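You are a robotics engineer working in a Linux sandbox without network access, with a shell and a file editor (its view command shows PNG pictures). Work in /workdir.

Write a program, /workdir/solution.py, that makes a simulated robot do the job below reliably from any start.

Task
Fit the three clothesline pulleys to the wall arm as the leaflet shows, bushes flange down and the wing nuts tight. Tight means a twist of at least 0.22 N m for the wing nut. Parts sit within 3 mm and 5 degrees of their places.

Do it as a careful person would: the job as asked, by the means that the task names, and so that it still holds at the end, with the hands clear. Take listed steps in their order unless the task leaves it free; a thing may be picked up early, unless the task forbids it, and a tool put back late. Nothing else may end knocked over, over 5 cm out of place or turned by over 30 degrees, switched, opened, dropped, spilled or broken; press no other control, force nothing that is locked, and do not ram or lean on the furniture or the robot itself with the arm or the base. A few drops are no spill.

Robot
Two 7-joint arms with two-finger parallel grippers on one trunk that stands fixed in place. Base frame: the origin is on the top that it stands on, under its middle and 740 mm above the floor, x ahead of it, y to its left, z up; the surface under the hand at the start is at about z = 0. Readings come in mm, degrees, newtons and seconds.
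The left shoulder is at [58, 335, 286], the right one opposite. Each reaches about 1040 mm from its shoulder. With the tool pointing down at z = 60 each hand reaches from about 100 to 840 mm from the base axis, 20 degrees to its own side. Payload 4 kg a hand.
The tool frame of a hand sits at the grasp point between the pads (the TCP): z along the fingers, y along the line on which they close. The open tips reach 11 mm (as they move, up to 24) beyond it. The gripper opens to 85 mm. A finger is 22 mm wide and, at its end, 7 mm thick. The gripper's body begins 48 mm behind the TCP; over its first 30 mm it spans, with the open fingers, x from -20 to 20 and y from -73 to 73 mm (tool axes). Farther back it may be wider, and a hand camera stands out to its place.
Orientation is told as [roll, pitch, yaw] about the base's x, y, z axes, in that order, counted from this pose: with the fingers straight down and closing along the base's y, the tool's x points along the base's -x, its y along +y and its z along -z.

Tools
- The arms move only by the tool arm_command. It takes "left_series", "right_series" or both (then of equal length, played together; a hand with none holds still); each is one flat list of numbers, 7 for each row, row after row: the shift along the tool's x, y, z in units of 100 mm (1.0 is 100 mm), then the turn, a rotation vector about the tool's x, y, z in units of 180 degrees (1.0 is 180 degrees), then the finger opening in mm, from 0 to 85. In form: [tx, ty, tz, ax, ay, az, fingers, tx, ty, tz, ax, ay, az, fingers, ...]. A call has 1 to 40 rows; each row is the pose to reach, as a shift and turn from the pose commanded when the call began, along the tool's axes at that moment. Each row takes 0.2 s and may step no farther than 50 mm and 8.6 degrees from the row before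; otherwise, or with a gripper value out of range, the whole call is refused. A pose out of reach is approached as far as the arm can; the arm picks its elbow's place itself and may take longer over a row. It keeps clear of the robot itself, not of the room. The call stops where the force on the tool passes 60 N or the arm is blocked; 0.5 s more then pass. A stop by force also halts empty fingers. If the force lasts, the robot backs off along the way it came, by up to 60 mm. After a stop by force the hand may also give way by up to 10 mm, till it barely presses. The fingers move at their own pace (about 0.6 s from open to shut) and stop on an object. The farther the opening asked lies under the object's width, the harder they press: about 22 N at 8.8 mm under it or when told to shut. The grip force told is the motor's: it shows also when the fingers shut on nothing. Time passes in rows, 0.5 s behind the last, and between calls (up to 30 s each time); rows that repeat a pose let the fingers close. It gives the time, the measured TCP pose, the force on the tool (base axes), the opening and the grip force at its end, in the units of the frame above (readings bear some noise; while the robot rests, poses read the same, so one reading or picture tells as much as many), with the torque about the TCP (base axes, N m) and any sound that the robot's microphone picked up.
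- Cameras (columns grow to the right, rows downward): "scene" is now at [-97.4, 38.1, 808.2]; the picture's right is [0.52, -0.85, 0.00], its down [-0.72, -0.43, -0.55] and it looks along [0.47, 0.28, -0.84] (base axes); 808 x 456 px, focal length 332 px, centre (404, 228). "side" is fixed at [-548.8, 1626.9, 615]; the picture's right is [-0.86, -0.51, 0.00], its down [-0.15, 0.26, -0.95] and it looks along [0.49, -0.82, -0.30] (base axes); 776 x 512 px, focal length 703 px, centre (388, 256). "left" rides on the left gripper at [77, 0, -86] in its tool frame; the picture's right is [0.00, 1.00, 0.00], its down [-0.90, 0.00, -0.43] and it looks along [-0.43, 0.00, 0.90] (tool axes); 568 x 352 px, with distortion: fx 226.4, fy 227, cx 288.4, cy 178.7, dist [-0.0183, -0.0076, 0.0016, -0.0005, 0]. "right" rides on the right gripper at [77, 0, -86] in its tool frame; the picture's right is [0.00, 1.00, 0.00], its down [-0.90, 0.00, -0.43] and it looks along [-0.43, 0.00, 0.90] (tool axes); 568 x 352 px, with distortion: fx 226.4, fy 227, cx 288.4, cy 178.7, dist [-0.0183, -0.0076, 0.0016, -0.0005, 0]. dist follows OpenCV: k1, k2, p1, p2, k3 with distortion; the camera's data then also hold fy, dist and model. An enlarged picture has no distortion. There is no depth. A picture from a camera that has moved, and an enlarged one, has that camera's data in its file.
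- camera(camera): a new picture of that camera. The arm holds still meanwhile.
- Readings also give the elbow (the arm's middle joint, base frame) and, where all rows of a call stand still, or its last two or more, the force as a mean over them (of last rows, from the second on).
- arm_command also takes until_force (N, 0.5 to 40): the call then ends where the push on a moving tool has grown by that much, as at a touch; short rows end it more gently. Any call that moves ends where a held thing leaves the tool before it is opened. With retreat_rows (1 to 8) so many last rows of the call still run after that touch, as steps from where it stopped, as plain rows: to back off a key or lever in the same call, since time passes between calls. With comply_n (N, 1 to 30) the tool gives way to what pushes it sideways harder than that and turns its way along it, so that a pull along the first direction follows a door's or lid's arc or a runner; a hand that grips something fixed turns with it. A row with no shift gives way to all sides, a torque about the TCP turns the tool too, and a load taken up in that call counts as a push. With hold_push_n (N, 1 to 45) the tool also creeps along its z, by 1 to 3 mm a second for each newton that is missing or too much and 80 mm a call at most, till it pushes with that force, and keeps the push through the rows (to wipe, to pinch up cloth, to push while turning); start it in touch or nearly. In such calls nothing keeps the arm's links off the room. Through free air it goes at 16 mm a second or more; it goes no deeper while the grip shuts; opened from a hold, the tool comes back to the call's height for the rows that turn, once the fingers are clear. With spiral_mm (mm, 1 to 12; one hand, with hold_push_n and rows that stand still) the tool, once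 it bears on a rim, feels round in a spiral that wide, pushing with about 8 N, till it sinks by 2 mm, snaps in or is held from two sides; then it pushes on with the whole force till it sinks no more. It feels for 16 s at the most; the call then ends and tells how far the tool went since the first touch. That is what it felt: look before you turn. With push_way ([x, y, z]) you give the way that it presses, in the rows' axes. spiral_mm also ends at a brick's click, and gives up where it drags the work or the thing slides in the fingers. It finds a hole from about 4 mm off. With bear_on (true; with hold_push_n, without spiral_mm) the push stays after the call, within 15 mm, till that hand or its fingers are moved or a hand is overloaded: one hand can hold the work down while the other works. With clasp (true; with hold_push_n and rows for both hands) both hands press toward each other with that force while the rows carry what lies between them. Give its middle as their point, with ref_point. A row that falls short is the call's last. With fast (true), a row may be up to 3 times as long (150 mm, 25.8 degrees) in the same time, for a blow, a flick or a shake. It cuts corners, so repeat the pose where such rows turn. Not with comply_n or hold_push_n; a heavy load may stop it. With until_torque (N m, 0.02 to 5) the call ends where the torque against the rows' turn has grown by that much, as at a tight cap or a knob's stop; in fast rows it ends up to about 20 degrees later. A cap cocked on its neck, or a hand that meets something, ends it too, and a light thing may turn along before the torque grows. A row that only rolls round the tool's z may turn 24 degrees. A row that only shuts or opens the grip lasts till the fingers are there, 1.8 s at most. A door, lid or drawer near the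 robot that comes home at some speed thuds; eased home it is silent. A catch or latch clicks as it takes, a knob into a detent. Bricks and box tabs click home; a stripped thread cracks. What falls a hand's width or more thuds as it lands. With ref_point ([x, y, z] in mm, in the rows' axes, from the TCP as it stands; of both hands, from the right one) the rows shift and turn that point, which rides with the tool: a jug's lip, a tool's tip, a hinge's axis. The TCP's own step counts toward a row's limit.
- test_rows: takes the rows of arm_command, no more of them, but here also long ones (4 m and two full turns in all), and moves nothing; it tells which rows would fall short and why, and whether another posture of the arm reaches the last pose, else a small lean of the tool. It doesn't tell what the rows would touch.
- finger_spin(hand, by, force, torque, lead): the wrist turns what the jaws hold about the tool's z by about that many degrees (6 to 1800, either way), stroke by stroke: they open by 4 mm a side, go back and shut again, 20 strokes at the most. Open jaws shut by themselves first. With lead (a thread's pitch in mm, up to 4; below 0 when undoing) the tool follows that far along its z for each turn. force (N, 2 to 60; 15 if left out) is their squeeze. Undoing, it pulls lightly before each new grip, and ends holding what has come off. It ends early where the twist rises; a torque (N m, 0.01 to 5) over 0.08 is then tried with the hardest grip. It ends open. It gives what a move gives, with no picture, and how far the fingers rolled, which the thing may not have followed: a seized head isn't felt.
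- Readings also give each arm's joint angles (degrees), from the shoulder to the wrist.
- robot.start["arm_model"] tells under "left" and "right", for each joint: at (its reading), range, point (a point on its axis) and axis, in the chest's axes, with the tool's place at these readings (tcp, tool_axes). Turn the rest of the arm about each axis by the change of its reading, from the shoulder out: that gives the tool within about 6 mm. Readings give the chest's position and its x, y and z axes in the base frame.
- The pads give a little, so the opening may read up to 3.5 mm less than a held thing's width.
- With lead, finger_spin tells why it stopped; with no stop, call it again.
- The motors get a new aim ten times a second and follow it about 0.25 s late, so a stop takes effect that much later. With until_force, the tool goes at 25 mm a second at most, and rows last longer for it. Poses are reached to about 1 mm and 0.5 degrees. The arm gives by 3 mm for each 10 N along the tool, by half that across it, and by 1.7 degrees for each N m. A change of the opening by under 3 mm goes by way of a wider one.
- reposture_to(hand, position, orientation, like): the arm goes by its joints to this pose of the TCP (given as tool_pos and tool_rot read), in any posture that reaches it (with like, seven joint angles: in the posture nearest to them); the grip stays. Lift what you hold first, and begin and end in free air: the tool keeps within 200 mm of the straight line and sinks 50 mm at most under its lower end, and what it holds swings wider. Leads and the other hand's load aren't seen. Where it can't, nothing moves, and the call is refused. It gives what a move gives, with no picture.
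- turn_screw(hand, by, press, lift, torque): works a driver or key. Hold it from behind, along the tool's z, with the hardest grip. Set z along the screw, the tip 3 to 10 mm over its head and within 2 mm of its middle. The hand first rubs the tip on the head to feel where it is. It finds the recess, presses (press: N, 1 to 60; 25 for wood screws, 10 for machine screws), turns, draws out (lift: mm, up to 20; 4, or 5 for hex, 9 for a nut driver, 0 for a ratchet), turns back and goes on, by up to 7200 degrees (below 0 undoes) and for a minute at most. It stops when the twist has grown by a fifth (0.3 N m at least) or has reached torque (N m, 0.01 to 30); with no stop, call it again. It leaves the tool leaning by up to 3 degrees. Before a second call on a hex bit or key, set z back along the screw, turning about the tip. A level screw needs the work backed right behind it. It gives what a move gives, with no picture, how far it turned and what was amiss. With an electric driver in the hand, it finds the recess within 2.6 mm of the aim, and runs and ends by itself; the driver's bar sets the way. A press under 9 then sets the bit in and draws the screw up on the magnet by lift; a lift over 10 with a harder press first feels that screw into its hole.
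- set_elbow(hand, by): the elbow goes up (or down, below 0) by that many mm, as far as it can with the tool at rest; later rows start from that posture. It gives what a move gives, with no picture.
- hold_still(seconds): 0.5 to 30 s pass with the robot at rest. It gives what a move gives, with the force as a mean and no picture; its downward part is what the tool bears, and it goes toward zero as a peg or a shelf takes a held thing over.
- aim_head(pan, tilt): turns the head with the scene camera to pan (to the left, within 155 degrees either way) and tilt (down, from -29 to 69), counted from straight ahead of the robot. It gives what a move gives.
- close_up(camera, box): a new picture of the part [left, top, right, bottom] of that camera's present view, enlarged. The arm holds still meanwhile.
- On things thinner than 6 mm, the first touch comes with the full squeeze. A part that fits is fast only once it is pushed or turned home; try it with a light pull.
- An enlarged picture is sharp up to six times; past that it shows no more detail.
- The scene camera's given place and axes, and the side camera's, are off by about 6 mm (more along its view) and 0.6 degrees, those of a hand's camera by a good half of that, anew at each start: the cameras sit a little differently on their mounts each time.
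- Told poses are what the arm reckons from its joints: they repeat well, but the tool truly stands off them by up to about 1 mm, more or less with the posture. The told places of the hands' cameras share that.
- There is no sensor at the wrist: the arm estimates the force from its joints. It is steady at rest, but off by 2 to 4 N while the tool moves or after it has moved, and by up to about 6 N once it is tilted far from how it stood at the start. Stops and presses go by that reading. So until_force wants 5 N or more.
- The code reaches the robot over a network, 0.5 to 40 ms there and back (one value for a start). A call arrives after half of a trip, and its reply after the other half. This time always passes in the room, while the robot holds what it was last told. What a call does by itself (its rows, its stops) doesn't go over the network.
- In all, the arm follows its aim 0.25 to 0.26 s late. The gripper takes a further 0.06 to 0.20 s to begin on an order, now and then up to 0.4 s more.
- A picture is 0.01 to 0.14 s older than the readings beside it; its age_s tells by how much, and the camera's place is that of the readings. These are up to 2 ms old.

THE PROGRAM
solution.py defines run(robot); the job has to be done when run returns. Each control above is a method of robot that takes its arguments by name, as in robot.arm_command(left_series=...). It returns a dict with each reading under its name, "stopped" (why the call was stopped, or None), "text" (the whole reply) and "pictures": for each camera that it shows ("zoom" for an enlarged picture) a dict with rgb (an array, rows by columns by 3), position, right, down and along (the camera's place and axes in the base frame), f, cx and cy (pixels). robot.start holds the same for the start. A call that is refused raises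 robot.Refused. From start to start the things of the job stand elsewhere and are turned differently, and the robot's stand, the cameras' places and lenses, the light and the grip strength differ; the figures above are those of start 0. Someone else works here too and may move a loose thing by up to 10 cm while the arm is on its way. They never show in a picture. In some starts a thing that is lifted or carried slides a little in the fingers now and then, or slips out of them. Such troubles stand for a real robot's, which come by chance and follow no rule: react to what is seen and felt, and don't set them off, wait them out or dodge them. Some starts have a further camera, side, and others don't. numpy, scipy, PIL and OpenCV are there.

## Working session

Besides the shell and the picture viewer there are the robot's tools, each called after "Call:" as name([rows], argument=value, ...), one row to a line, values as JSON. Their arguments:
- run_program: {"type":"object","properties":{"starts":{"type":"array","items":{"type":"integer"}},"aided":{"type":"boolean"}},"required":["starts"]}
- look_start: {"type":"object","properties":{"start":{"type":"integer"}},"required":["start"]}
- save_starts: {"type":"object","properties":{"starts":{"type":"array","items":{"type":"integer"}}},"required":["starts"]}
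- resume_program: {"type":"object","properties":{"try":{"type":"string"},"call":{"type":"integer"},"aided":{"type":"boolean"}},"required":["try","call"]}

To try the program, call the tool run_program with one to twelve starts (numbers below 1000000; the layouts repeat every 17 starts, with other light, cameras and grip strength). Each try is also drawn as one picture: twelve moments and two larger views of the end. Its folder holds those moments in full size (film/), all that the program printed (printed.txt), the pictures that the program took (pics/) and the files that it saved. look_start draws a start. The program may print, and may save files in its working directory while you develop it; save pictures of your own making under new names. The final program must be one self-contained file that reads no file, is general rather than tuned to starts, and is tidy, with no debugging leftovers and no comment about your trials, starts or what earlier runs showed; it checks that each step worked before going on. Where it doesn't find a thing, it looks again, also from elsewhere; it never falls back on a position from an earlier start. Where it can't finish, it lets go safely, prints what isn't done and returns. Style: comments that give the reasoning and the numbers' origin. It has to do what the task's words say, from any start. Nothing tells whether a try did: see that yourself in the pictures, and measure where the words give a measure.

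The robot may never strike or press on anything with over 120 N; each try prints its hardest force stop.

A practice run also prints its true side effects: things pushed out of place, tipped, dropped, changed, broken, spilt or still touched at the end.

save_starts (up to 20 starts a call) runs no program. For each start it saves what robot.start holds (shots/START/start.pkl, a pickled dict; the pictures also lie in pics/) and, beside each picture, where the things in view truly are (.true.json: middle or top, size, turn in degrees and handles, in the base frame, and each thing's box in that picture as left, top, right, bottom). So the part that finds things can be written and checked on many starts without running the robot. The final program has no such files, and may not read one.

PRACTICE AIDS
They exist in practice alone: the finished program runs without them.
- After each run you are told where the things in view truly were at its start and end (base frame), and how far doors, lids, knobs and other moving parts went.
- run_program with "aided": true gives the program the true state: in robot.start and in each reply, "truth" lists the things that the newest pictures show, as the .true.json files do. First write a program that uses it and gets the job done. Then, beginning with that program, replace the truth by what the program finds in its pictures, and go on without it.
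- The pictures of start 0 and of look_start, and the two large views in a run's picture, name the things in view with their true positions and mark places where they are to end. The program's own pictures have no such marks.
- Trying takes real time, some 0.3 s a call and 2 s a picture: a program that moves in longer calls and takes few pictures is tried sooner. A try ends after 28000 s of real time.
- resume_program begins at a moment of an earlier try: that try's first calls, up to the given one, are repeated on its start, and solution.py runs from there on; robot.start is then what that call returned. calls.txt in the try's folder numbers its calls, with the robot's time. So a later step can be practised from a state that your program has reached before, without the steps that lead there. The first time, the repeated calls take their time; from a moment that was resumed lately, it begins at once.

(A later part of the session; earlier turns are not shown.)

```bash
cd /workdir && cat src/75_finding.py src/80_survey.py
```

```text
# ---------------------------------------------------------------------------
# Finding things in pictures. The table is blue, and nothing on it is.
# ---------------------------------------------------------------------------

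LEAFLET_OUTLINE = np.array([(0, -1, 0), (0, -1, 0) + LEAFLET_TOP / LEAFLET_HALF_WIDTH,
                            (0, 1, 0) + LEAFLET_TOP / LEAFLET_HALF_WIDTH, (0, 1, 0)]) * LEAFLET_HALF_WIDTH
DECK_OUTLINE = np.array([(-180, -27, DECK_Z), (140, -27, DECK_Z), (140, 27, DECK_Z), (-180, 27, DECK_Z)])
GOOD_FIT = 0.45    # the support of a right model is 0.55 to 0.9, that of a wrong one about 0.3
SURE_FIT = 0.65    # no wrong model gets this far
FAIR_FIT = 0.34    # where a thread glitters or much is hidden, a right model's can be as low as 0.4
GOOD_CLUE = 0.25   # the clues to a part are 0.3 to 1.5, those of the bare table 0 to 0.3
# Bushes are orange and guards green: the mix of levels that shows it, and a limit halfway
# between the parts' values and the table's.
WARMTH = (1, 0, -1)
TINTS = {BUSHES: (WARMTH, 0.55), GUARDS: ((-1, 1, 0), 0.13)}
CELL = 4           # mm; the table is searched for clues at this spacing
RIM = 60           # so far inside the table's edge as the head has found it, its true edge may lie
# Leeways: what lies flat may shift and turn about the upright, what lies on its side may also
# rock a little, and what leans on something may lie anyhow.
FLAT, LYING, LEANING = (9, 9, 0.5, 0.2, 0.2, 5), (9, 9, 1, 4, 4, 5), (9, 9, 9, 10, 10, 10)


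def blueness(levels):
    return levels @ (-1, -1, 2)


def find_table(views):
    """The table's pose: the rectangle of its size, under the robot, that holds the most blue."""
    cell, half = 20, 1500
    x, y = np.meshgrid(span(half, cell), span(half, cell))
    ground = np.dstack([x, y, 0 * x])
    blue = np.array([view.sample(blueness(view.levels()), ground) for view in views])
    # What lies right before the robot is mostly table, and what lies far off is not.
    near = np.nanpercentile(blue[:, length(ground - 250 * X) < 350], 70)
    far = np.nanmedian(blue[:, length(ground) > 1100])
    votes = np.sign(np.nansum(np.sign(blue - (0.45 * near + 0.55 * far)), 0)).astype(np.float32)
    found = []
    for yaw in span(90, 1.5):
        pixels = (ground @ turn(yaw * Z).T)[..., :2].astype(np.float32) / cell + half / cell
        turned = cv2.remap(votes, pixels, None, cv2.INTER_LINEAR)
        shares = cv2.blur(turned, [2 * side // cell + 1 for side in TABLE_HALF])
        shares *= np.all(np.abs(ground[..., :2]) < TABLE_HALF, -1)
        found.append((shares.max(), upright(0, 0, 0, yaw) @ frame(ground.reshape(-1, 3)[shares.argmax()])))
    share, table = best_fit(found)
    # The robot stands near the free edge, so the wall is on the far side of the middle.
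    return share, table if table[:3, 3] @ table[:3, 0] > 0 else table @ upright(0, 0, 0, 180)


def find_leaflet(view, about, shifts, turns, band):
    yaws = heading(about[:3, 0]) + span(turns, 5)
    places = apply(about, grid(band, *shifts))
    return find_outline(view, view.levels().mean(2), LEAFLET_OUTLINE, 0.3, yaws, places, band)


def find_decks(view, about, shifts):
    """The bare metal may mirror the room's light, bluish but bright, or be dull and grey: a fit for each."""
    places, levels = apply(about, grid(12, *shifts)), view.levels()
    return [find_outline(view, image, DECK_OUTLINE, contrast, span(90, 4), places, 12)
            for image, contrast in ((levels @ (2, 0, -1), 0.35), (-blueness(levels), 0.15))]


def contrasts(view, table):
    """Each pixel's levels over those of the bare table round it."""
    rows, columns = np.indices(view.blocked.shape)
    ground = apply(inverse(table), view.on_level(np.dstack([columns, rows]), 0))
    bare = np.all(np.abs(ground[..., :2]) < TABLE_HALF, -1) & (view.blocked == 0)
    filled = np.where(bare[..., None], view.rgb, np.median(view.rgb[bare], 0) if bare.any() else 0)
    # The median spans at least 126 mm, twice the size of the largest part.
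    around = cv2.medianBlur(shrunk(np.uint8(filled), 6 * max(view.scale, 1)), 21)
    return view.levels() - np.log(cv2.resize(around, tuple(view.size)) + 8.0)


def tinted(contrast, kind, share=1.0):
    """The pixels that have at least this share of the kind's tint."""
    way, limit = TINTS[kind]
    return contrast @ way >= share * limit


def crookedness(view, contrast):
    """How strongly edges run more than one way near each pixel, as a shadow's or the deck's do not."""
    free = cv2.erode(1 - view.blocked, np.ones((11, 11)))
    gx, gy = (cv2.Sobel(np.float32(contrast.mean(2)), cv2.CV_32F, *order, scale=1 / 8) * free
              for order in ((1, 0), (0, 1)))
    xx, yy, xy = (cv2.GaussianBlur(product, (0, 0), 5 * view.scale) for product in (gx * gx, gy * gy, gx * gy))
    return np.sqrt(np.maximum((xx + yy) / 2 - np.hypot((xx - yy) / 2, xy), 0))


def likeliest(view, contrast, kind, area, half):
    """The strongest clue to a part of the kind within the half sizes round a pose, and its place."""
    blur = kind.radius() / 2
    if kind in TINTS:
        clues = tinted(contrast, kind)
    elif kind is SHEAVES:  # cream: warm even in the shade, bright even in glare, and not plain as the deck is
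        clues = (contrast[..., 0] > np.where(contrast @ WARMTH > 0.1, -0.1, 0.35)) * 20 * crookedness(view, contrast)
    else:  # nuts mirror what is round them, and show only by their many edges
        clues, blur = 10 * crookedness(view, contrast), CELL
    x, y = np.meshgrid(span(half[0], CELL), span(half[1], CELL))
    places = apply(area, np.dstack([x, y, np.full(x.shape, 0.7 * kind.height)]))
    clues = np.nan_to_num(view.sample(clues, places)) * (view.pixels_per_mm(places) > 0.35)
    clues = cv2.GaussianBlur(clues, (0, 0), blur / CELL)
    return clues.max(), places.reshape(-1, 3)[clues.argmax()]


def come_to_rest(view, kind, pose, level):
    """The part as it must lie if it is seen at this pose, with its axes named in one fixed way."""
    if kind is SHEAVES and tilt(pose) > 100:  # it is the same both ways up
        pose = pose @ frame(kind.height * Z, turn(180 * X))
    if tilt(pose) < 8:
        pose = levelled(pose)
    elif tilt(pose) > 172:
        pose = levelled(pose @ frame(axes=turn(180 * X))) @ frame(axes=turn(180 * X))
    # Its size tells its distance only roughly; unless it lies on something else, the level tells it.
    above, ray = apply(pose, kind.shape.corners)[:, 2].min() - level, pose[:3, 3] - view.eye
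    if above < 6:
        pose = shifted(pose, -ray * above / ray[2])
    # The pads close along a level line. That suits a round part's y, and any other that is nearly level.
    roll = wrapped(heading(pose[2, :3]), kind.period or 360)
    if 1 < tilt(pose) < 179 and (not kind.period or abs(roll) < 16):
        pose = pose @ upright(0, 0, 0, roll)
    return Part(kind, pose)


def find_resting(view, kind, axes, place, level):
    """Looks for the part near the place, with these axes or any turn of them about the upright."""
    leeway, turns = (FLAT, kind.turns(90)) if axes[2, 2] ** 2 > 0.99 else (LYING, [180 * Z])
    return locate(view, kind.shape, kind.lying(axes, place, level), (20 * X, 20 * Y), leeway, turns)


def find_leaning(view, kind, place, level):
    """Looks for the part near the place, tipped in any way."""
    rolls = (0, 45, 90, 135) if kind.period else [0]
    poses = [kind.lying(turn(bearing * Z) @ tipped(angle, roll), place, level) for bearing, angle, roll
             in itertools.product(range(0, 360, 15), range(0, 91 if kind is SHEAVES else 181, 15), rolls)]
    step = kind.radius() / 10
    rough = search(view, kind.shape, poses, grid(step, 20 * X, 20 * Y), step)[:8]
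    return best_fit(locate(view, kind.shape, pose, (5 * step * X, 5 * step * Y), LEANING, 6 * np.eye(3))
                    for _, pose in rough)


def identify(view, kind, point, world, thorough, known=None):
    """The part of the kind that stands near the point or, if thorough, lies there anyhow; else None.

    From some sides two ways of lying look alike, so the pose that it was known to have gets a lead.
    """
    def place_on(level):
        return view.on_level(view.project(point), level + kind.height / 2)

    def gap_to(solids, level):
        return gaps(np.r_[place_on(level), 0], solids)

    if thorough and kind in TINTS:
        # Among so many poses, some would fit the edges of other things.
        own = cv2.medianBlur(np.uint8(tinted(contrasts(view, world.table), kind, 0.7)), 5)
        view.heeded = np.float32(cv2.distanceTransform(1 - own, cv2.DIST_L2, 3) < 3 * view.scale)
    on_deck = thorough and gap_to(world.wall_arm_solids()[:1], DECK_Z) < kind.height / 2 + 1
    level = DECK_Z * on_deck
    # The table's rim bears out some tumbled shapes fairly well, so there they have to fit surely.
    at_rim = np.any(np.abs(apply(inverse(world.table), point)[:2]) > np.subtract(TABLE_HALF, RIM))
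    tumbled_lead = (GOOD_FIT - SURE_FIT) * at_rim

    def fits():
        """Each fit as (support, pose, lead over the others), the likeliest and quickest first."""
        if known is not None and tilt(known) > 1:
            yield *locate(view, kind.shape, known, (16 * X, 16 * Y), LYING, [12 * Z]), 0.1
        for axes in kind.rests if thorough else kind.rests[:1]:
            yield *find_resting(view, kind, axes, place_on(level), level), tumbled_lead * (axes is not kind.rests[0])
        others = world.wall_arm_solids() + world.leaflet_solids()
        others += [part.solid() for part in world.loose if length(part.middle() - point) > 1]
        if thorough and gap_to(others, level) < kind.radius() + HAND_ERROR:
            yield *find_leaning(view, kind, place_on(level), level), tumbled_lead - 0.1

    least, found = GOOD_FIT, None
    for support, pose, lead in fits():
        if support > GOOD_FIT and support + lead > least:
            least, found = support + lead, come_to_rest(view, kind, pose, level)
        if least > SURE_FIT:
            break
    return found


# ---------------------------------------------------------------------------
# Looking: keeps the world's record true to what the cameras show.
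# ---------------------------------------------------------------------------


class Survey:
    def __init__(self, link, world, mover):
        self.link, self.world, self.mover = link, world, mover
        self.head = link.readings["head pan, tilt"]
        self.cells = grid(25, (TABLE_HALF[0] - 25) * X, (TABLE_HALF[1] - 25) * Y)  # in the table's frame
        self.promise = np.ones(len(self.cells))  # how much a look at each cell is worth
        self.astray = set()                      # kinds of which a part may have tumbled
        self.vantage = None                      # the stance from which the wall arm was last measured

    def block_robot(self, sight, stance=None):
        """Blocks the robot as it stands, or as it would with one arm at the stance."""
        balls = [stance.balls if stance and stance.arm is arm else arm.balls() for arm in self.mover.arms]
        sight.block_balls(np.vstack([TRUNK_BALLS, *balls]), 4)
        return sight

    def block_furniture(self, sight):
        """Blocks the leaflet and all that rises above the deck."""
        for box in self.world.leaflet_solids(self.world.doubt) + self.world.wall_arm_solids()[1:]:
            sight.block(points_in(box, HAND_ERROR / 2))
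        return sight

    # --- The room and the wall arm ---

    def head_view(self, pan):
        self.link.call("aim_head", pan=float(self.head[0] + pan), tilt=float(self.head[1]))
        rows, columns = self.link.robot.start["pictures"]["scene"]["rgb"].shape[:2]
        reply = self.link.call("close_up", camera="scene", box=[0, 0, columns, rows])
        return self.block_robot(View(reply["pictures"]["zoom"]))

    def find_room(self):
        """Finds table, leaflet and wall arm roughly, with the head."""
        for arm in self.mover.arms:  # above the leaflet, wherever it stands
            arm.move(shifted(arm.aim, Z * max(LEAFLET_TOP[2] + 110 - arm.aim[2, 3], 0)), stride=30.0)
        views = [self.head_view(pan) for pan in (-50, 50, 0)]
        share, table = find_table(views)
        whole = (TABLE_HALF[0] * X, TABLE_HALF[1] * Y)
        for view in reversed(views):
            leaflet_score, leaflet = find_leaflet(view, table, whole, 45, 16)
            view.block(apply(leaflet, LEAFLET_OUTLINE))
            deck_score, deck = best_fit(find_decks(view, table, whole))
            if share > 0.25 and min(leaflet_score, deck_score) > 0.5:
                self.world.table, self.world.leaflet, self.world.wall_arm = table, leaflet, deck
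                self.expect_near(deck, 400)
                return
        self.head = (self.head[0] + 20, self.head[1] - 4)
        raise Trouble("table, leaflet and wall arm are not all seen")

    def go_to_see(self, worth):
        """Takes a hand to the high posture whose sight is worth most for its time.

        Returns that arm, or None if no sight is worth anything.
        """
        stances = []
        for arm in self.mover.arms:
            for stance in self.mover.airy_stances(arm, (280, 430, 580), (-120, -60, 0, 60, 120)):
                value = worth(self.block_robot(arm.camera.sight(stance.pose), stance))
                if value > 0:
                    stances.append(stance._replace(cost=(40 + self.mover.effort(stance)) / value))
        return self.mover.travel(stances, lambda stance: stance.cost).arm if stances else None

    def overview(self, points):
        """A hand's picture that shows as many of these points as may be."""
        arm = self.go_to_see(lambda sight: (sight.sees(points, 25).mean() ** 2
                                            * min(sight.pixels_per_mm(points).min(), 0.45)))
        if arm is None:
            raise Trouble("no hand can get a view of the work")
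        return self.block_robot(arm.camera.whole())

    def measure_leaflet(self):
        outline = apply(self.world.leaflet, LEAFLET_OUTLINE)
        view = self.overview(np.vstack([np.linspace(a, b, 5) for a, b in zip(outline, np.roll(outline, 1, 0))]))
        score, leaflet = find_leaflet(view, self.world.leaflet, (60 * X, 60 * Y), 5, 12)
        if score < 0.5:
            raise Trouble("the leaflet is not seen well")
        self.world.leaflet, self.world.doubt = leaflet, HAND_ERROR

    def measure_wall_arm(self):
        """Finds the wall arm from above. It may have been moved by 100 mm since it was last seen."""
        world = self.world
        view = self.overview(apply(world.wall_arm, grid(50, 200 * X, 50 * Y) - 20 * X))
        view.block(apply(world.leaflet, LEAFLET_OUTLINE))
        self.vantage = self.mover.last
        reach = 150 if any(world.fitted) else 300  # the head may have taken something else for it
        decks = [deck for score, deck in find_decks(view, world.wall_arm, (reach * X, reach * Y)) if score > 0.4]
        # The deck is the same both ways round, and the wall plate tells its ends apart. Fitted
        # parts drown that out and blur the deck's ends, but by then the way round is known.
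        ways, least, turns = decks + [deck @ upright(-40, 0, 0, 180) for deck in decks], GOOD_FIT, []
        if any(world.fitted):
            ways, least, turns = [way for way in ways if way[:3, 0] @ world.wall_arm[:3, 0] > 0], FAIR_FIT, [3 * Z]
        support, pose = best_fit(locate(view, world.assembly(), way, (48 * way[:3, 0], 12 * way[:3, 1]),
                                        (9, 9, 0.5, 0.1, 0.1, 2), turns) for way in ways)
        if support < least:
            raise Trouble("the wall arm is not seen well")
        world.wall_arm, world.wall_arm_sure = upright(*pose[:2, 3], 0, heading(pose[:3, 0])), True

    def refit_wall_arm(self, arm, index):
        """From above a stud: the deck's edges give the wall arm's turn, and that stud its place."""
        world, axes = self.world, self.world.wall_arm[:3, :3]
        view = self.block_robot(arm.camera.whole())
        for part in world.stacks():
            view.block(points_in(part.solid(), 2))
        support, pose = locate(view, WALL_ARM, world.wall_arm, [10 * axes[:, 1]], (0.1, 3, 0.3, 0.1, 0.1, 2), axes=axes)
        if support > GOOD_FIT:  # else too little of the deck shows, and the stud alone decides
            world.wall_arm = upright(*pose[:2, 3], 0, heading(pose[:3, 0]))

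        def anchor(shape, pose, shifts, screens):
            view = arm.camera.around(apply(pose, shape.middle), shape.radius + 22)
            support, found = locate(view, shape, pose, shifts, (9, 9, 0.1, 0.1, 0.1, 1),
                                    screens=[arm.finger_screen(), arm.held().screen(), *screens])
            if support > FAIR_FIT:
                world.wall_arm = shifted(world.wall_arm, (found - pose)[:3, 3] * (1, 1, 0))
            return support > FAIR_FIT

        # The top part is easy to find but has 1 mm of play; then the stud's end is not mistaken.
        shifts = (12 * axes[:, 0], 4 * axes[:, 1])
        if world.fitted[index]:
            self.trust_wall_arm(anchor(*world.stack(index)[-1].screen(), shifts, [(STUD, world.stud(index))]))
            anchor(STUD, world.stud(index), (1.5 * X, 1.5 * Y), [part.screen() for part in world.stack(index)])
        else:
            self.trust_wall_arm(anchor(STUD, world.stud(index), shifts, []))

    def trust_wall_arm(self, seen):
        if not seen:
            self.world.wall_arm_sure = False
            self.mover.shunned.append(self.vantage)  # that view may have misled
            raise Trouble("the wall arm is not where it was")

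    # --- Loose parts ---

    def expect_near(self, pose, reach):
        """Makes all the table worth a look again, and most of all what lies within reach of the pose."""
        distances = length((apply(self.world.table, self.cells) - pose[:3, 3])[:, :2])
        self.promise = np.maximum(self.promise, 1 + 50 * np.exp(-(distances / reach) ** 2))

    def misses(self, kind):
        """Whether a part of the kind is needed that is neither known to lie somewhere nor held."""
        held = [arm.load for arm in self.mover.arms if arm.load and arm.load.kind is kind]
        return len(self.world.of_kind(kind) + held) < len(self.world.lacking(kind))

    def lose(self, part):
        """Notes that the part has fallen or been moved, and may now lie anyhow."""
        self.world.loose = [other for other in self.world.loose if other is not part]
        self.astray.add(part.kind)
        self.expect_near(part.pose, 120)

    def covered(self, sight):
        """The cells of the table on which a part would show well."""
        points = apply(self.world.table, self.cells) + 10 * Z
        return sight.sees(points, 20) & (sight.pixels_per_mm(points) > 0.4)

    def scan(self, arm):
        """Adds to the record the missing parts that this hand sees, and any that has come near it."""
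        world = self.world
        view = self.block_furniture(self.block_robot(arm.camera.whole()))
        self.promise[self.covered(view)] = 0
        contrast, blocked = contrasts(view, world.table), view.blocked
        for kind in filter(world.lacking, KINDS):
            thorough, view.blocked = kind in self.astray and self.misses(kind), blocked.copy()
            if not thorough:
                view.block(points_in(world.wall_arm_solids()[0], HAND_ERROR / 2))
            for _ in range(7):
                for part in world.loose:
                    view.block(points_in(part.solid(), 5))
                area = world.table, np.subtract(TABLE_HALF, 15 if thorough else RIM)
                if not self.misses(kind):
                    area = upright(*arm.aim[:2, 3]), (80, 80)
                clue, place = likeliest(view, contrast, kind, *area)
                if clue < GOOD_CLUE * (0.8 if thorough else 1):
                    break
                view.block(place + grid(16, 16 * X, 16 * Y))
                self.note(identify(arm.camera.around(place, 55), kind, place, world, thorough))

    def note(self, part):
        world = self.world
        if part is None or any(length(part.middle() - known.middle()) < 15 for known in world.loose):
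            return
        index = world.stud_through(part)
        if index is None:
            world.loose.append(part)
        elif index in world.lacking(part.kind):
            world.unchecked.add(index)

    def search(self, kind):
        """Looks over the table until all parts of the kind are known, or all of it is seen."""
        world = self.world
        while self.misses(kind) and not world.unchecked:
            before = self.promise.sum()
            arm = self.go_to_see(lambda sight: self.promise[self.covered(self.block_furniture(sight))].sum())
            if arm:
                self.scan(arm)
            if self.misses(kind) and self.promise.sum() > before - 5:
                self.lose(Part(kind, world.wall_arm))
                if not world.of_kind(kind):
                    world.unchecked.update(world.lacking(kind))
                    raise Trouble(f"no {kind.name} is to be seen")
                return

    def refit_loose(self, arm, part):
        view = arm.camera.around(part.middle(), part.kind.radius() + 25)
        seen = identify(view, part.kind, part.middle(), self.world, part.kind in self.astray, part.pose)
        if seen is None:
            self.lose(part)
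            raise Trouble(f"the {part.kind.name} is no longer there")
        part.pose = seen.pose

    def calibrate(self, arm):
        """Finds where the hand's camera truly sits, from one part seen from three sides."""
        world, hand = self.world, hand_balls(arm.opening())
        parts = [part for part in world.loose if part.stands()]
        parts += [top for index in range(3) for top in world.stack(index)[-1:]]
        for part in sorted(parts, key=lambda part: apart(part.pose, arm.pose()) + 5 * part.pose[2, 3]):
            routes = [[hover_over(part.pose @ upright(0, 0, 0, yaw + more) @ frame(axes=FINGERS_DOWN), hand)
                       for more in (0, 0, 45, 90, 135, 180)] for yaw in range(0, 360, 30)]
            stances = self.mover.stances(arm, routes, arm.opening(), [])
            if stances:
                break
        else:
            raise Trouble(f"the {arm.hand} hand has no part to adjust its camera on")
        self.mover.travel(stances)
        sightings = []
        for angle in (0, 90, 90):
            if angle:
                arm.roll(-angle)
            view = arm.camera.around(part.middle(), part.kind.radius() + 22)
            support, pose = locate(view, part.kind.shape, part.pose, (16 * X, 16 * Y), (9, 9, 9, 0.3, 0.3, 5),
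                                   part.kind.turns(8), [arm.finger_screen()])
            if support < GOOD_FIT:
                self.trust_wall_arm(part.stands())
                self.lose(part)
                raise Trouble(f"the {part.kind.name} is no longer there")
            sightings.append((view.told, apply(inverse(view.pose), pose[:3, 3])))

        def misses(guess):
            # Over so small a range of distances, a turn of the camera acts as a shift does.
            place = np.r_[guess[3:], part.pose[2, 3]]
            return np.concatenate([apply(told, guess[:3] + seen) - place for told, seen in sightings])

        fit = least_squares(misses, np.r_[0, 0, 0, part.pose[:2, 3]])
        if length(fit.fun.reshape(-1, 3)[:, :2]).max() > 1.2:
            raise Trouble("the three views of a part do not agree")
        arm.camera.mounting, arm.camera.calibrated = frame(fit.x[:3]), True

    # --- Parts in the fingers and on the studs ---

    def refit_load(self, arm):
        """Measures how the part sits in the fingers. It can slide and tip only between the pads."""
        part, axes, screens = arm.held(), arm.pose()[:3, :3], [arm.finger_screen()]
        view = arm.camera.around(part.middle(), part.kind.radius() + 16)
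        shape, (x, y, z) = part.kind.shape, axes.T
        firm = locate(view, shape, part.pose, (4 * x, y), (3, 1, 0.1, 0.2, 0.2, 2), screens=screens, axes=axes)
        slid = locate(view, shape, part.pose, (12 * x, y, 12 * z), (3, 1, 3, 1, 6, 2), [40 * y], screens, axes)
        support, pose = best_fit([firm, (slid[0] - 0.05, slid[1])])
        if support < GOOD_FIT:
            raise Trouble(f"the {part.kind.name} does not sit as it should in the fingers")
        arm.load.pose = inverse(arm.pose()) @ pose

    def find_on_stud(self, arm, index, part, turns, height_leeway):
        """The pose in the stud's frame at which this part of it is seen, or None if it is not."""
        stud, kind = self.world.stud(index), part.kind
        view = arm.camera.around(apply(stud, part.middle()), kind.radius() + 14)
        screens = [arm.finger_screen(), (STUD, stud)]
        screens += [other.screen() for other in self.world.stack(index) if other.kind is not kind]
        support, pose = locate(view, kind.shape, stud @ part.pose, (8 * X, 8 * Y), (4, 4, height_leeway, 0.5, 0.5, 5),
                               kind.turns(turns), screens)
        return inverse(stud) @ pose if support > GOOD_FIT and apart(pose, stud) < 8 else None

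    def inspect_stud(self, arm, index):
        """Records a part that is newly on the stud, as fitted if it sits right; tells whether there is one."""
        world, kind = self.world, self.world.next_kind(index)
        pose = self.find_on_stud(arm, index, Part(kind, upright(0, 0, kind.seat_z)), 90, 3)
        if pose is None:
            return False
        world.unchecked.discard(index)
        yaw = heading(pose[:3, 0])
        # A guard that is not square to the deck stands on it, 7 mm too high.
        if kind is NUTS or (pose[2, 3] < kind.seat_z + 4 and (kind is not GUARDS or abs(wrapped(yaw, 180)) < 5)):
            height = np.clip(pose[2, 3], NUT_TIGHT_Z, kind.seat_z) if kind is NUTS else kind.seat_z
            world.fitted[index].append(Part(kind, upright(0, 0, height, yaw)))
        else:
            world.loose.append(Part(kind, world.stud(index) @ pose))
            self.astray.add(kind)
        return True

    def doubt_nut(self, index, reason):
        """Ends the step, to look anew for the wall arm and for the nut on this stud."""
        self.world.fitted[index].pop()
        self.world.unchecked.add(index)
        self.world.wall_arm_sure = False
        raise Trouble(reason)

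    def follow_nut(self, arm, index, turns):
        """Looks where the nut is now. That shows, too, if the wall arm has given way a little."""
        world, nut = self.world, self.world.fitted[index][-1]
        pose = self.find_on_stud(arm, index, nut, turns, 0.5)
        if pose is None:
            self.doubt_nut(index, "the wing nut is not seen on its stud")
        world.wall_arm = world.wall_arm @ frame(pose[:3, 3] * (1, 1, 0))
        nut.pose = upright(0, 0, np.clip(pose[2, 3], NUT_TIGHT_Z, NUTS.seat_z), heading(pose[:3, 0]))
```

```bash
cd /workdir && cat src/30_vision.py; ls dev; cat dev/mk.sh
```

```text
# ---------------------------------------------------------------------------
# Fitting a model to a picture: a coarse search on a grid, then least squares.
# ---------------------------------------------------------------------------


def shrunk(image, by):
    return cv2.resize(image, None, fx=1 / by, fy=1 / by, interpolation=cv2.INTER_AREA)


class Sight:
    """What a camera takes in from a pose (x right, y down, z along the view)."""

    def __init__(self, pose, f, centre, size):
        self.pose, self.f, self.centre, self.size = pose, f, centre, size
        self.eye = pose[:3, 3]
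        self.blocked = np.zeros(size[::-1], np.uint8)
        self.scale = f / self.eye[2]  # pixels per mm, about, on the table

    def depth(self, points):
        return (points - self.eye) @ self.pose[:3, 2]

    def pixels_per_mm(self, points):
        return self.f / np.maximum(self.depth(points), 1.0)

    def project(self, points):
        return (points - self.eye) @ self.pose[:3, :2] * self.pixels_per_mm(points)[..., None] + self.centre

    def on_level(self, pixels, z):
        """Where the sight lines of these pixels come down to the height z."""
        local = (np.asarray(pixels, float) - self.centre) / self.f
        rays = local @ self.pose[:3, :2].T + self.pose[:3, 2]
        return self.eye + rays * (z - self.eye[2]) / np.minimum(rays[..., 2:], -1e-3)

    def shows(self, pixels, margin=0.0):
        return np.all((pixels >= margin) & (pixels <= self.size - 1 - margin), -1)

    def sees(self, points, margin=0.0):
        """Whether the points, and margin mm round them, are in the picture and not blocked."""
        free = cv2.distanceTransform(np.pad(1 - self.blocked, 1), cv2.DIST_L2, 3)
        column, row = np.clip(self.project(points).round() + 1, 0, self.size + 1).astype(int).T
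        return free[row, column].T > margin * self.pixels_per_mm(points)

    def block(self, points):
        """Marks what the hull of these points covers as not to be looked at."""
        ahead = points[self.depth(points) > 10]
        if len(ahead) > 2:
            cv2.fillConvexPoly(self.blocked, cv2.convexHull(self.project(ahead).round().astype(np.int32)), 1)

    def block_balls(self, balls, margin):
        # The balls' outlines are widened by a sixth, to fill the notches between them.
        balls = balls[length(balls[:, :3] - self.eye) > 1.5 * balls[:, 3]]
        rays = unit(balls[:, None, :3] - self.eye)
        across = unit(np.cross(rays, self.pose[:3, 1]))
        angles = np.linspace(0, 2 * np.pi, 12, endpoint=False)[:, None]
        rings = across * np.cos(angles) + np.cross(rays, across) * np.sin(angles)
        for outline in balls[:, None, :3] + rings * (balls[:, None, 3:] * 7 / 6 + margin):
            self.block(outline)


class View(Sight):
    """An undistorted picture. mounting is the camera's true pose, seen from its told one."""

    def __init__(self, picture, mounting=np.eye(4)):
        self.rgb = picture["rgb"]
        axes = np.c_[picture["right"], picture["down"], picture["along"]]
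        self.told = frame(picture["position"], Rotation.from_matrix(axes).as_matrix())
        centre = np.array([picture["cx"], picture["cy"]]) - 0.5  # as an array index
        super().__init__(self.told @ mounting, picture["f"], centre, np.array(self.rgb.shape[1::-1]))
        # The root evens out the strength of edges between light and shade.
        self.tone = 16 * np.sqrt(self.rgb.astype(np.float32) + 8)
        self.smooth = cv2.GaussianBlur(self.tone, (0, 0), 1.0)
        self.heeded = np.ones(self.blocked.shape, np.float32)  # edges elsewhere give no support
        self.fields = {}

    def levels(self):
        """The logarithms of red, green and blue: shade and colour cast only add to these."""
        return np.log(cv2.GaussianBlur(self.rgb.astype(np.float32), (0, 0), 0.8) + 8)

    def sample(self, image, points):
        """The image's values at rows of points; NaN where these are not seen."""
        image = np.where(self.blocked, np.nan, image).astype(np.float32)
        return cv2.remap(image, self.project(points).astype(np.float32), None, cv2.INTER_LINEAR, borderValue=np.nan)

    def normals(self, points, tangents):
        """The pixels of edge points and the normals of their edges in the picture."""
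        pixels = self.project(points)
        along = unit(self.project(points + 0.1 * tangents) - pixels)
        return pixels, np.stack([-along[..., 1], along[..., 0]], -1)

    def edge_field(self, coarseness):
        """The way edges run at each pixel, as cosine and sine of twice their normal's angle.

        Any clear edge counts about 1, so that glare and shadow weigh no more than a faint
        outline. The picture is shrunk by about the coarseness, which is returned as well.
        """
        shrink = 2 ** (max(0, round(2 * np.log2(coarseness))) / 2)
        if shrink not in self.fields:
            small = cv2.GaussianBlur(shrunk(self.tone, shrink), (0, 0), 0.7)
            gx, gy = (cv2.Sobel(small, cv2.CV_32F, *order, scale=1 / 8) for order in ((1, 0), (0, 1)))
            xx, yy, xy = (gx * gx).sum(2), (gy * gy).sum(2), (gx * gy).sum(2)
            # 4 tone steps a pixel is a few times the cameras' grain.
            weight = shrunk(self.heeded * (1 - self.blocked), shrink) / (xx + yy + 4.0 ** 2)
            self.fields[shrink] = np.pad(np.dstack([(xx - yy) * weight, 2 * xy * weight]), ((1, 1), (1, 1), (0, 0)))
        return self.fields[shrink], shrink

    def support(self, points, tangents, shifts, coarseness):
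        """How well the picture bears out these edges (0 to 1), for each shift of them."""
        edges, shrink = self.edge_field(coarseness)
        _, normal = self.normals(points, tangents)
        wanted = np.c_[normal[:, 0] ** 2 - normal[:, 1] ** 2, 2 * normal[:, 0] * normal[:, 1]]
        pixels = (self.project(points + shifts[:, None]) + 0.5) / shrink + 0.5
        found = cv2.remap(edges, pixels.astype(np.float32), None, cv2.INTER_LINEAR)
        # Each way that edges run counts about the same, or any long line would bear out much.
        weight = 1 / (0.1 + (wanted @ wanted.T > 0.8).mean(1))
        return (found * wanted).sum(2) @ weight / weight.sum()

    def nearest_edges(self, pixels, normals, reach):
        """The offset along each normal to the likeliest edge, and how clear that is (0 to 1)."""
        offsets = span(reach + 1, 0.5)
        line = pixels[:, None] + normals[:, None] * offsets[:, None]
        beside = np.c_[-normals[:, 1], normals[:, 0]][:, None]
        tone = sum(cv2.remap(self.smooth, (line + k * beside).astype(np.float32), None, cv2.INTER_LINEAR)
                   for k in (-1.5, 0, 1.5)) / 3
        slope = length(tone[:, 2:] - tone[:, :-2])
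        before, here, after = slope[:, :-2], slope[:, 1:-1], slope[:, 2:]
        offsets = offsets[2:-2]
        clearness = here ** 2 / (here ** 2 + 5.0 ** 2) * ((here >= before) & (here >= after))
        best = np.arange(len(pixels)), (clearness * np.exp(-0.7 * (offsets / reach) ** 2)).argmax(1)
        bend = np.minimum(before[best] - 2 * here[best] + after[best], -1e-6)
        peak = offsets[best[1]] + 0.25 * np.clip((before[best] - after[best]) / bend, -1, 1)
        return peak, clearness[best] * self.shows(pixels, reach + 2)


def edges_in_view(view, shape, pose, screens=()):
    """The shape's edges (in its own frame) that none of the (shape, pose) screens hides."""
    points, tangents = shape.edges(apply(inverse(pose), view.eye))
    seen = view.sees(apply(pose, points))
    for screen, place in screens:
        back = inverse(place)
        seen &= ~screen.hides(apply(back @ pose, points), apply(back, view.eye))
    return points[seen], tangents[seen]


def search(view, shape, poses, shifts, step, screens=()):
    """Tries each pose at all shifts, which lie step apart; returns its best (support, pose), best first."""
    found = [(0.0, poses[len(poses) // 2])]
    for pose in poses:
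        points, tangents = edges_in_view(view, shape, pose, screens)
        if len(points) < 10:
            continue
        keep = slice(None, None, 1 + len(points) // 250)
        support = view.support(apply(pose, points[keep]), tangents[keep] @ pose[:3, :3].T, shifts,
                               0.6 * step * view.pixels_per_mm(pose[:3, 3]))
        found.append((support.max(), shifted(pose, shifts[support.argmax()])))
    return sorted(found, key=lambda entry: -entry[0])


def best_fit(fits):
    return max(fits, key=lambda entry: entry[0], default=(0.0, None))


def refine(view, shape, pose, leeway, screens=(), axes=np.eye(3), reach=0.8):
    """Draws the shape's edges onto the picture's; returns (support, pose).

    leeway holds the expected errors of the given pose: three shifts and three turns in axes.
    reach is how far off (mm) an edge is first looked for.
    """
    def moved(change):
        return frame(pose[:3, 3] + axes @ change[:3], turn(axes @ change[3:]) @ pose[:3, :3])

    change = np.zeros(6)
    scale = view.pixels_per_mm(pose[:3, 3])
    for share in (1.0, 0.7, 0.5, 0.3, 0.2):
        pixel_reach = max(2.0, reach * scale * share)
        now = moved(change)
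        points, tangents = edges_in_view(view, shape, now, screens)
        if len(points) < 10:
            return 0.0, pose
        pixels, normals = view.normals(apply(now, points), tangents @ now[:3, :3].T)
        offsets, clearness = view.nearest_edges(pixels, normals, pixel_reach)
        targets = pixels + normals * offsets[:, None]

        def misses(trial):
            return ((view.project(apply(moved(trial), points)) - targets) * normals).sum(1)

        for _ in range(4):
            miss = misses(change)
            slopes = np.stack([(misses(change + 0.01 * k) - miss) / 0.01 for k in np.eye(6)], 1)
            # Neighbours err together, so all points count as 20 measurements of 0.3 pixels.
            weight = clearness / (1 + (3 * miss / pixel_reach) ** 2) * 20 / len(points) / 0.3 ** 2
            firmness = 1 / np.square(leeway)
            change = change - np.linalg.solve(slopes.T * weight @ slopes + np.diag(firmness),
                                              slopes.T @ (weight * miss) + firmness * change)
    now = moved(change)
    support = view.support(apply(now, points), tangents @ now[:3, :3].T, np.zeros((1, 3)), 0.2 * scale)
    return support[0], now


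def locate(view, shape, pose, shifts, leeway, turns=(), screens=(), axes=np.eye(3)):
    """Finds the shape within plus and minus the shift and turn vectors; returns (support, pose)."""
    def search_round(pose, shifts, turns, step):
        vectors = grid(np.degrees(1.5 * step / shape.radius), *turns)
        poses = [turned_about(pose, apply(pose, shape.middle), vector) for vector in vectors]
        return search(view, shape, poses, grid(step, *shifts), step, screens)

    # Any coarser, and the shape's edges would blur into each other and into its shadow.
    step = max(min(length(shifts[0]) / 8, shape.radius / 14), 1 / view.pixels_per_mm(pose[:3, 3]))
    near_shifts = [unit(half) * step * 4 / 3 for half in shifts]
    near_turns = [unit(half) * np.degrees(step / shape.radius) for half in turns]
    _, pose = best_fit(search_round(rough, near_shifts, near_turns, step / 3)[0]
                       for _, rough in search_round(pose, shifts, turns, step)[:3])
    return refine(view, shape, pose, leeway, screens, axes, reach=max(0.8, step * 2 / 3))


def find_outline(view, image, outline, contrast, yaws, places, band):
    """Finds a flat outline within which the image is higher by about the contrast than outside.

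    It is tried at all yaws and places, by points that lie band mm to either side of it.
    Returns (score from -1 to 1, pose).
    """
    sides = list(zip(outline, np.roll(outline, -1, 0)))
    spacing = sum(length(b - a) for a, b in sides) / 64
    points, tangents = (np.vstack(column) for column in zip(*[line_points(a, b, spacing) for a, b in sides]))
    outward = np.cross(tangents, unit(np.cross(outline[1] - outline[0], outline[2] - outline[1])))

    def best_of(yaws, places, band):
        found = []
        for yaw in yaws:
            inner, outer = (view.sample(image, (points + side * band * outward) @ turn(yaw * Z).T + places[:, None])
                            for side in (-1, 1))
            scores = np.nansum(np.clip((inner - outer) / contrast, -1, 1), 1) / len(points)
            found.append((scores.max(), yaw, places[scores.argmax()]))
        return best_fit(found)

    score, yaw, place = best_of(yaws, places, band)
    for share in (1 / 2, 1 / 4):
        step, yaw_step = band * share / 2, (yaws[1] - yaws[0]) * share / 2
        score, yaw, place = best_of(yaw + span(6 * yaw_step, yaw_step), place + grid(step, 6 * step * X, 6 * step * Y),
                                    max(band * share, 2 / view.pixels_per_mm(place)))
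    return score, upright(*place, yaw)


aim.py
aim2.py
base0.py
dbg.py
det1.py
det2.py
det3.py
det4.py
det5.py
dev.py
dr.py
drops.py
e1.py
e10.py
e2.py
e3.py
e4.py
e5.py
e6.py
e7.py
e8.py
e9.py
fake.py
geo.py
geo2.py
harness.py
held.py
ik1.py
ik2.py
lay.py
lg.sh
load.py
mk.sh
moves.py
near.py
neardrops.py
pl.sh
probe1.py
probe2.py
reg.py
resume.py
scans.py
shapefit.py
sheet.py
show.py
sub.py
t1.py
t10.py
t11.py
t12.py
t13.py
t14.py
t15.py
t16.py
t17.py
t18.py
t2.py
t20.py
t21.py
t22.py
t23.py
t24.py
t25.py
t26.py
t27.py
t28.py
t29.py
t3.py
t30.py
t31.py
t31h.py
t32.py
t33.py
t34.py
t35.py
t36.py
t37.py
t38.py
t39.py
t4.py
t40.py
t41.py
t42.py
t43.py
t44.py
t45.py
t5.py
t6.py
t7.py
t8.py
t9.py
tw.py
vis0.py
x0.py
x1.py
#!/bin/bash
cd /workdir; cat src/*.py dev/harness.py > solution.py; [ -n "$1" ] && echo "$1" >> solution.py; python3 -m py_compile solution.py && python3 -m pyflakes solution.py 2>/dev/null | head
```

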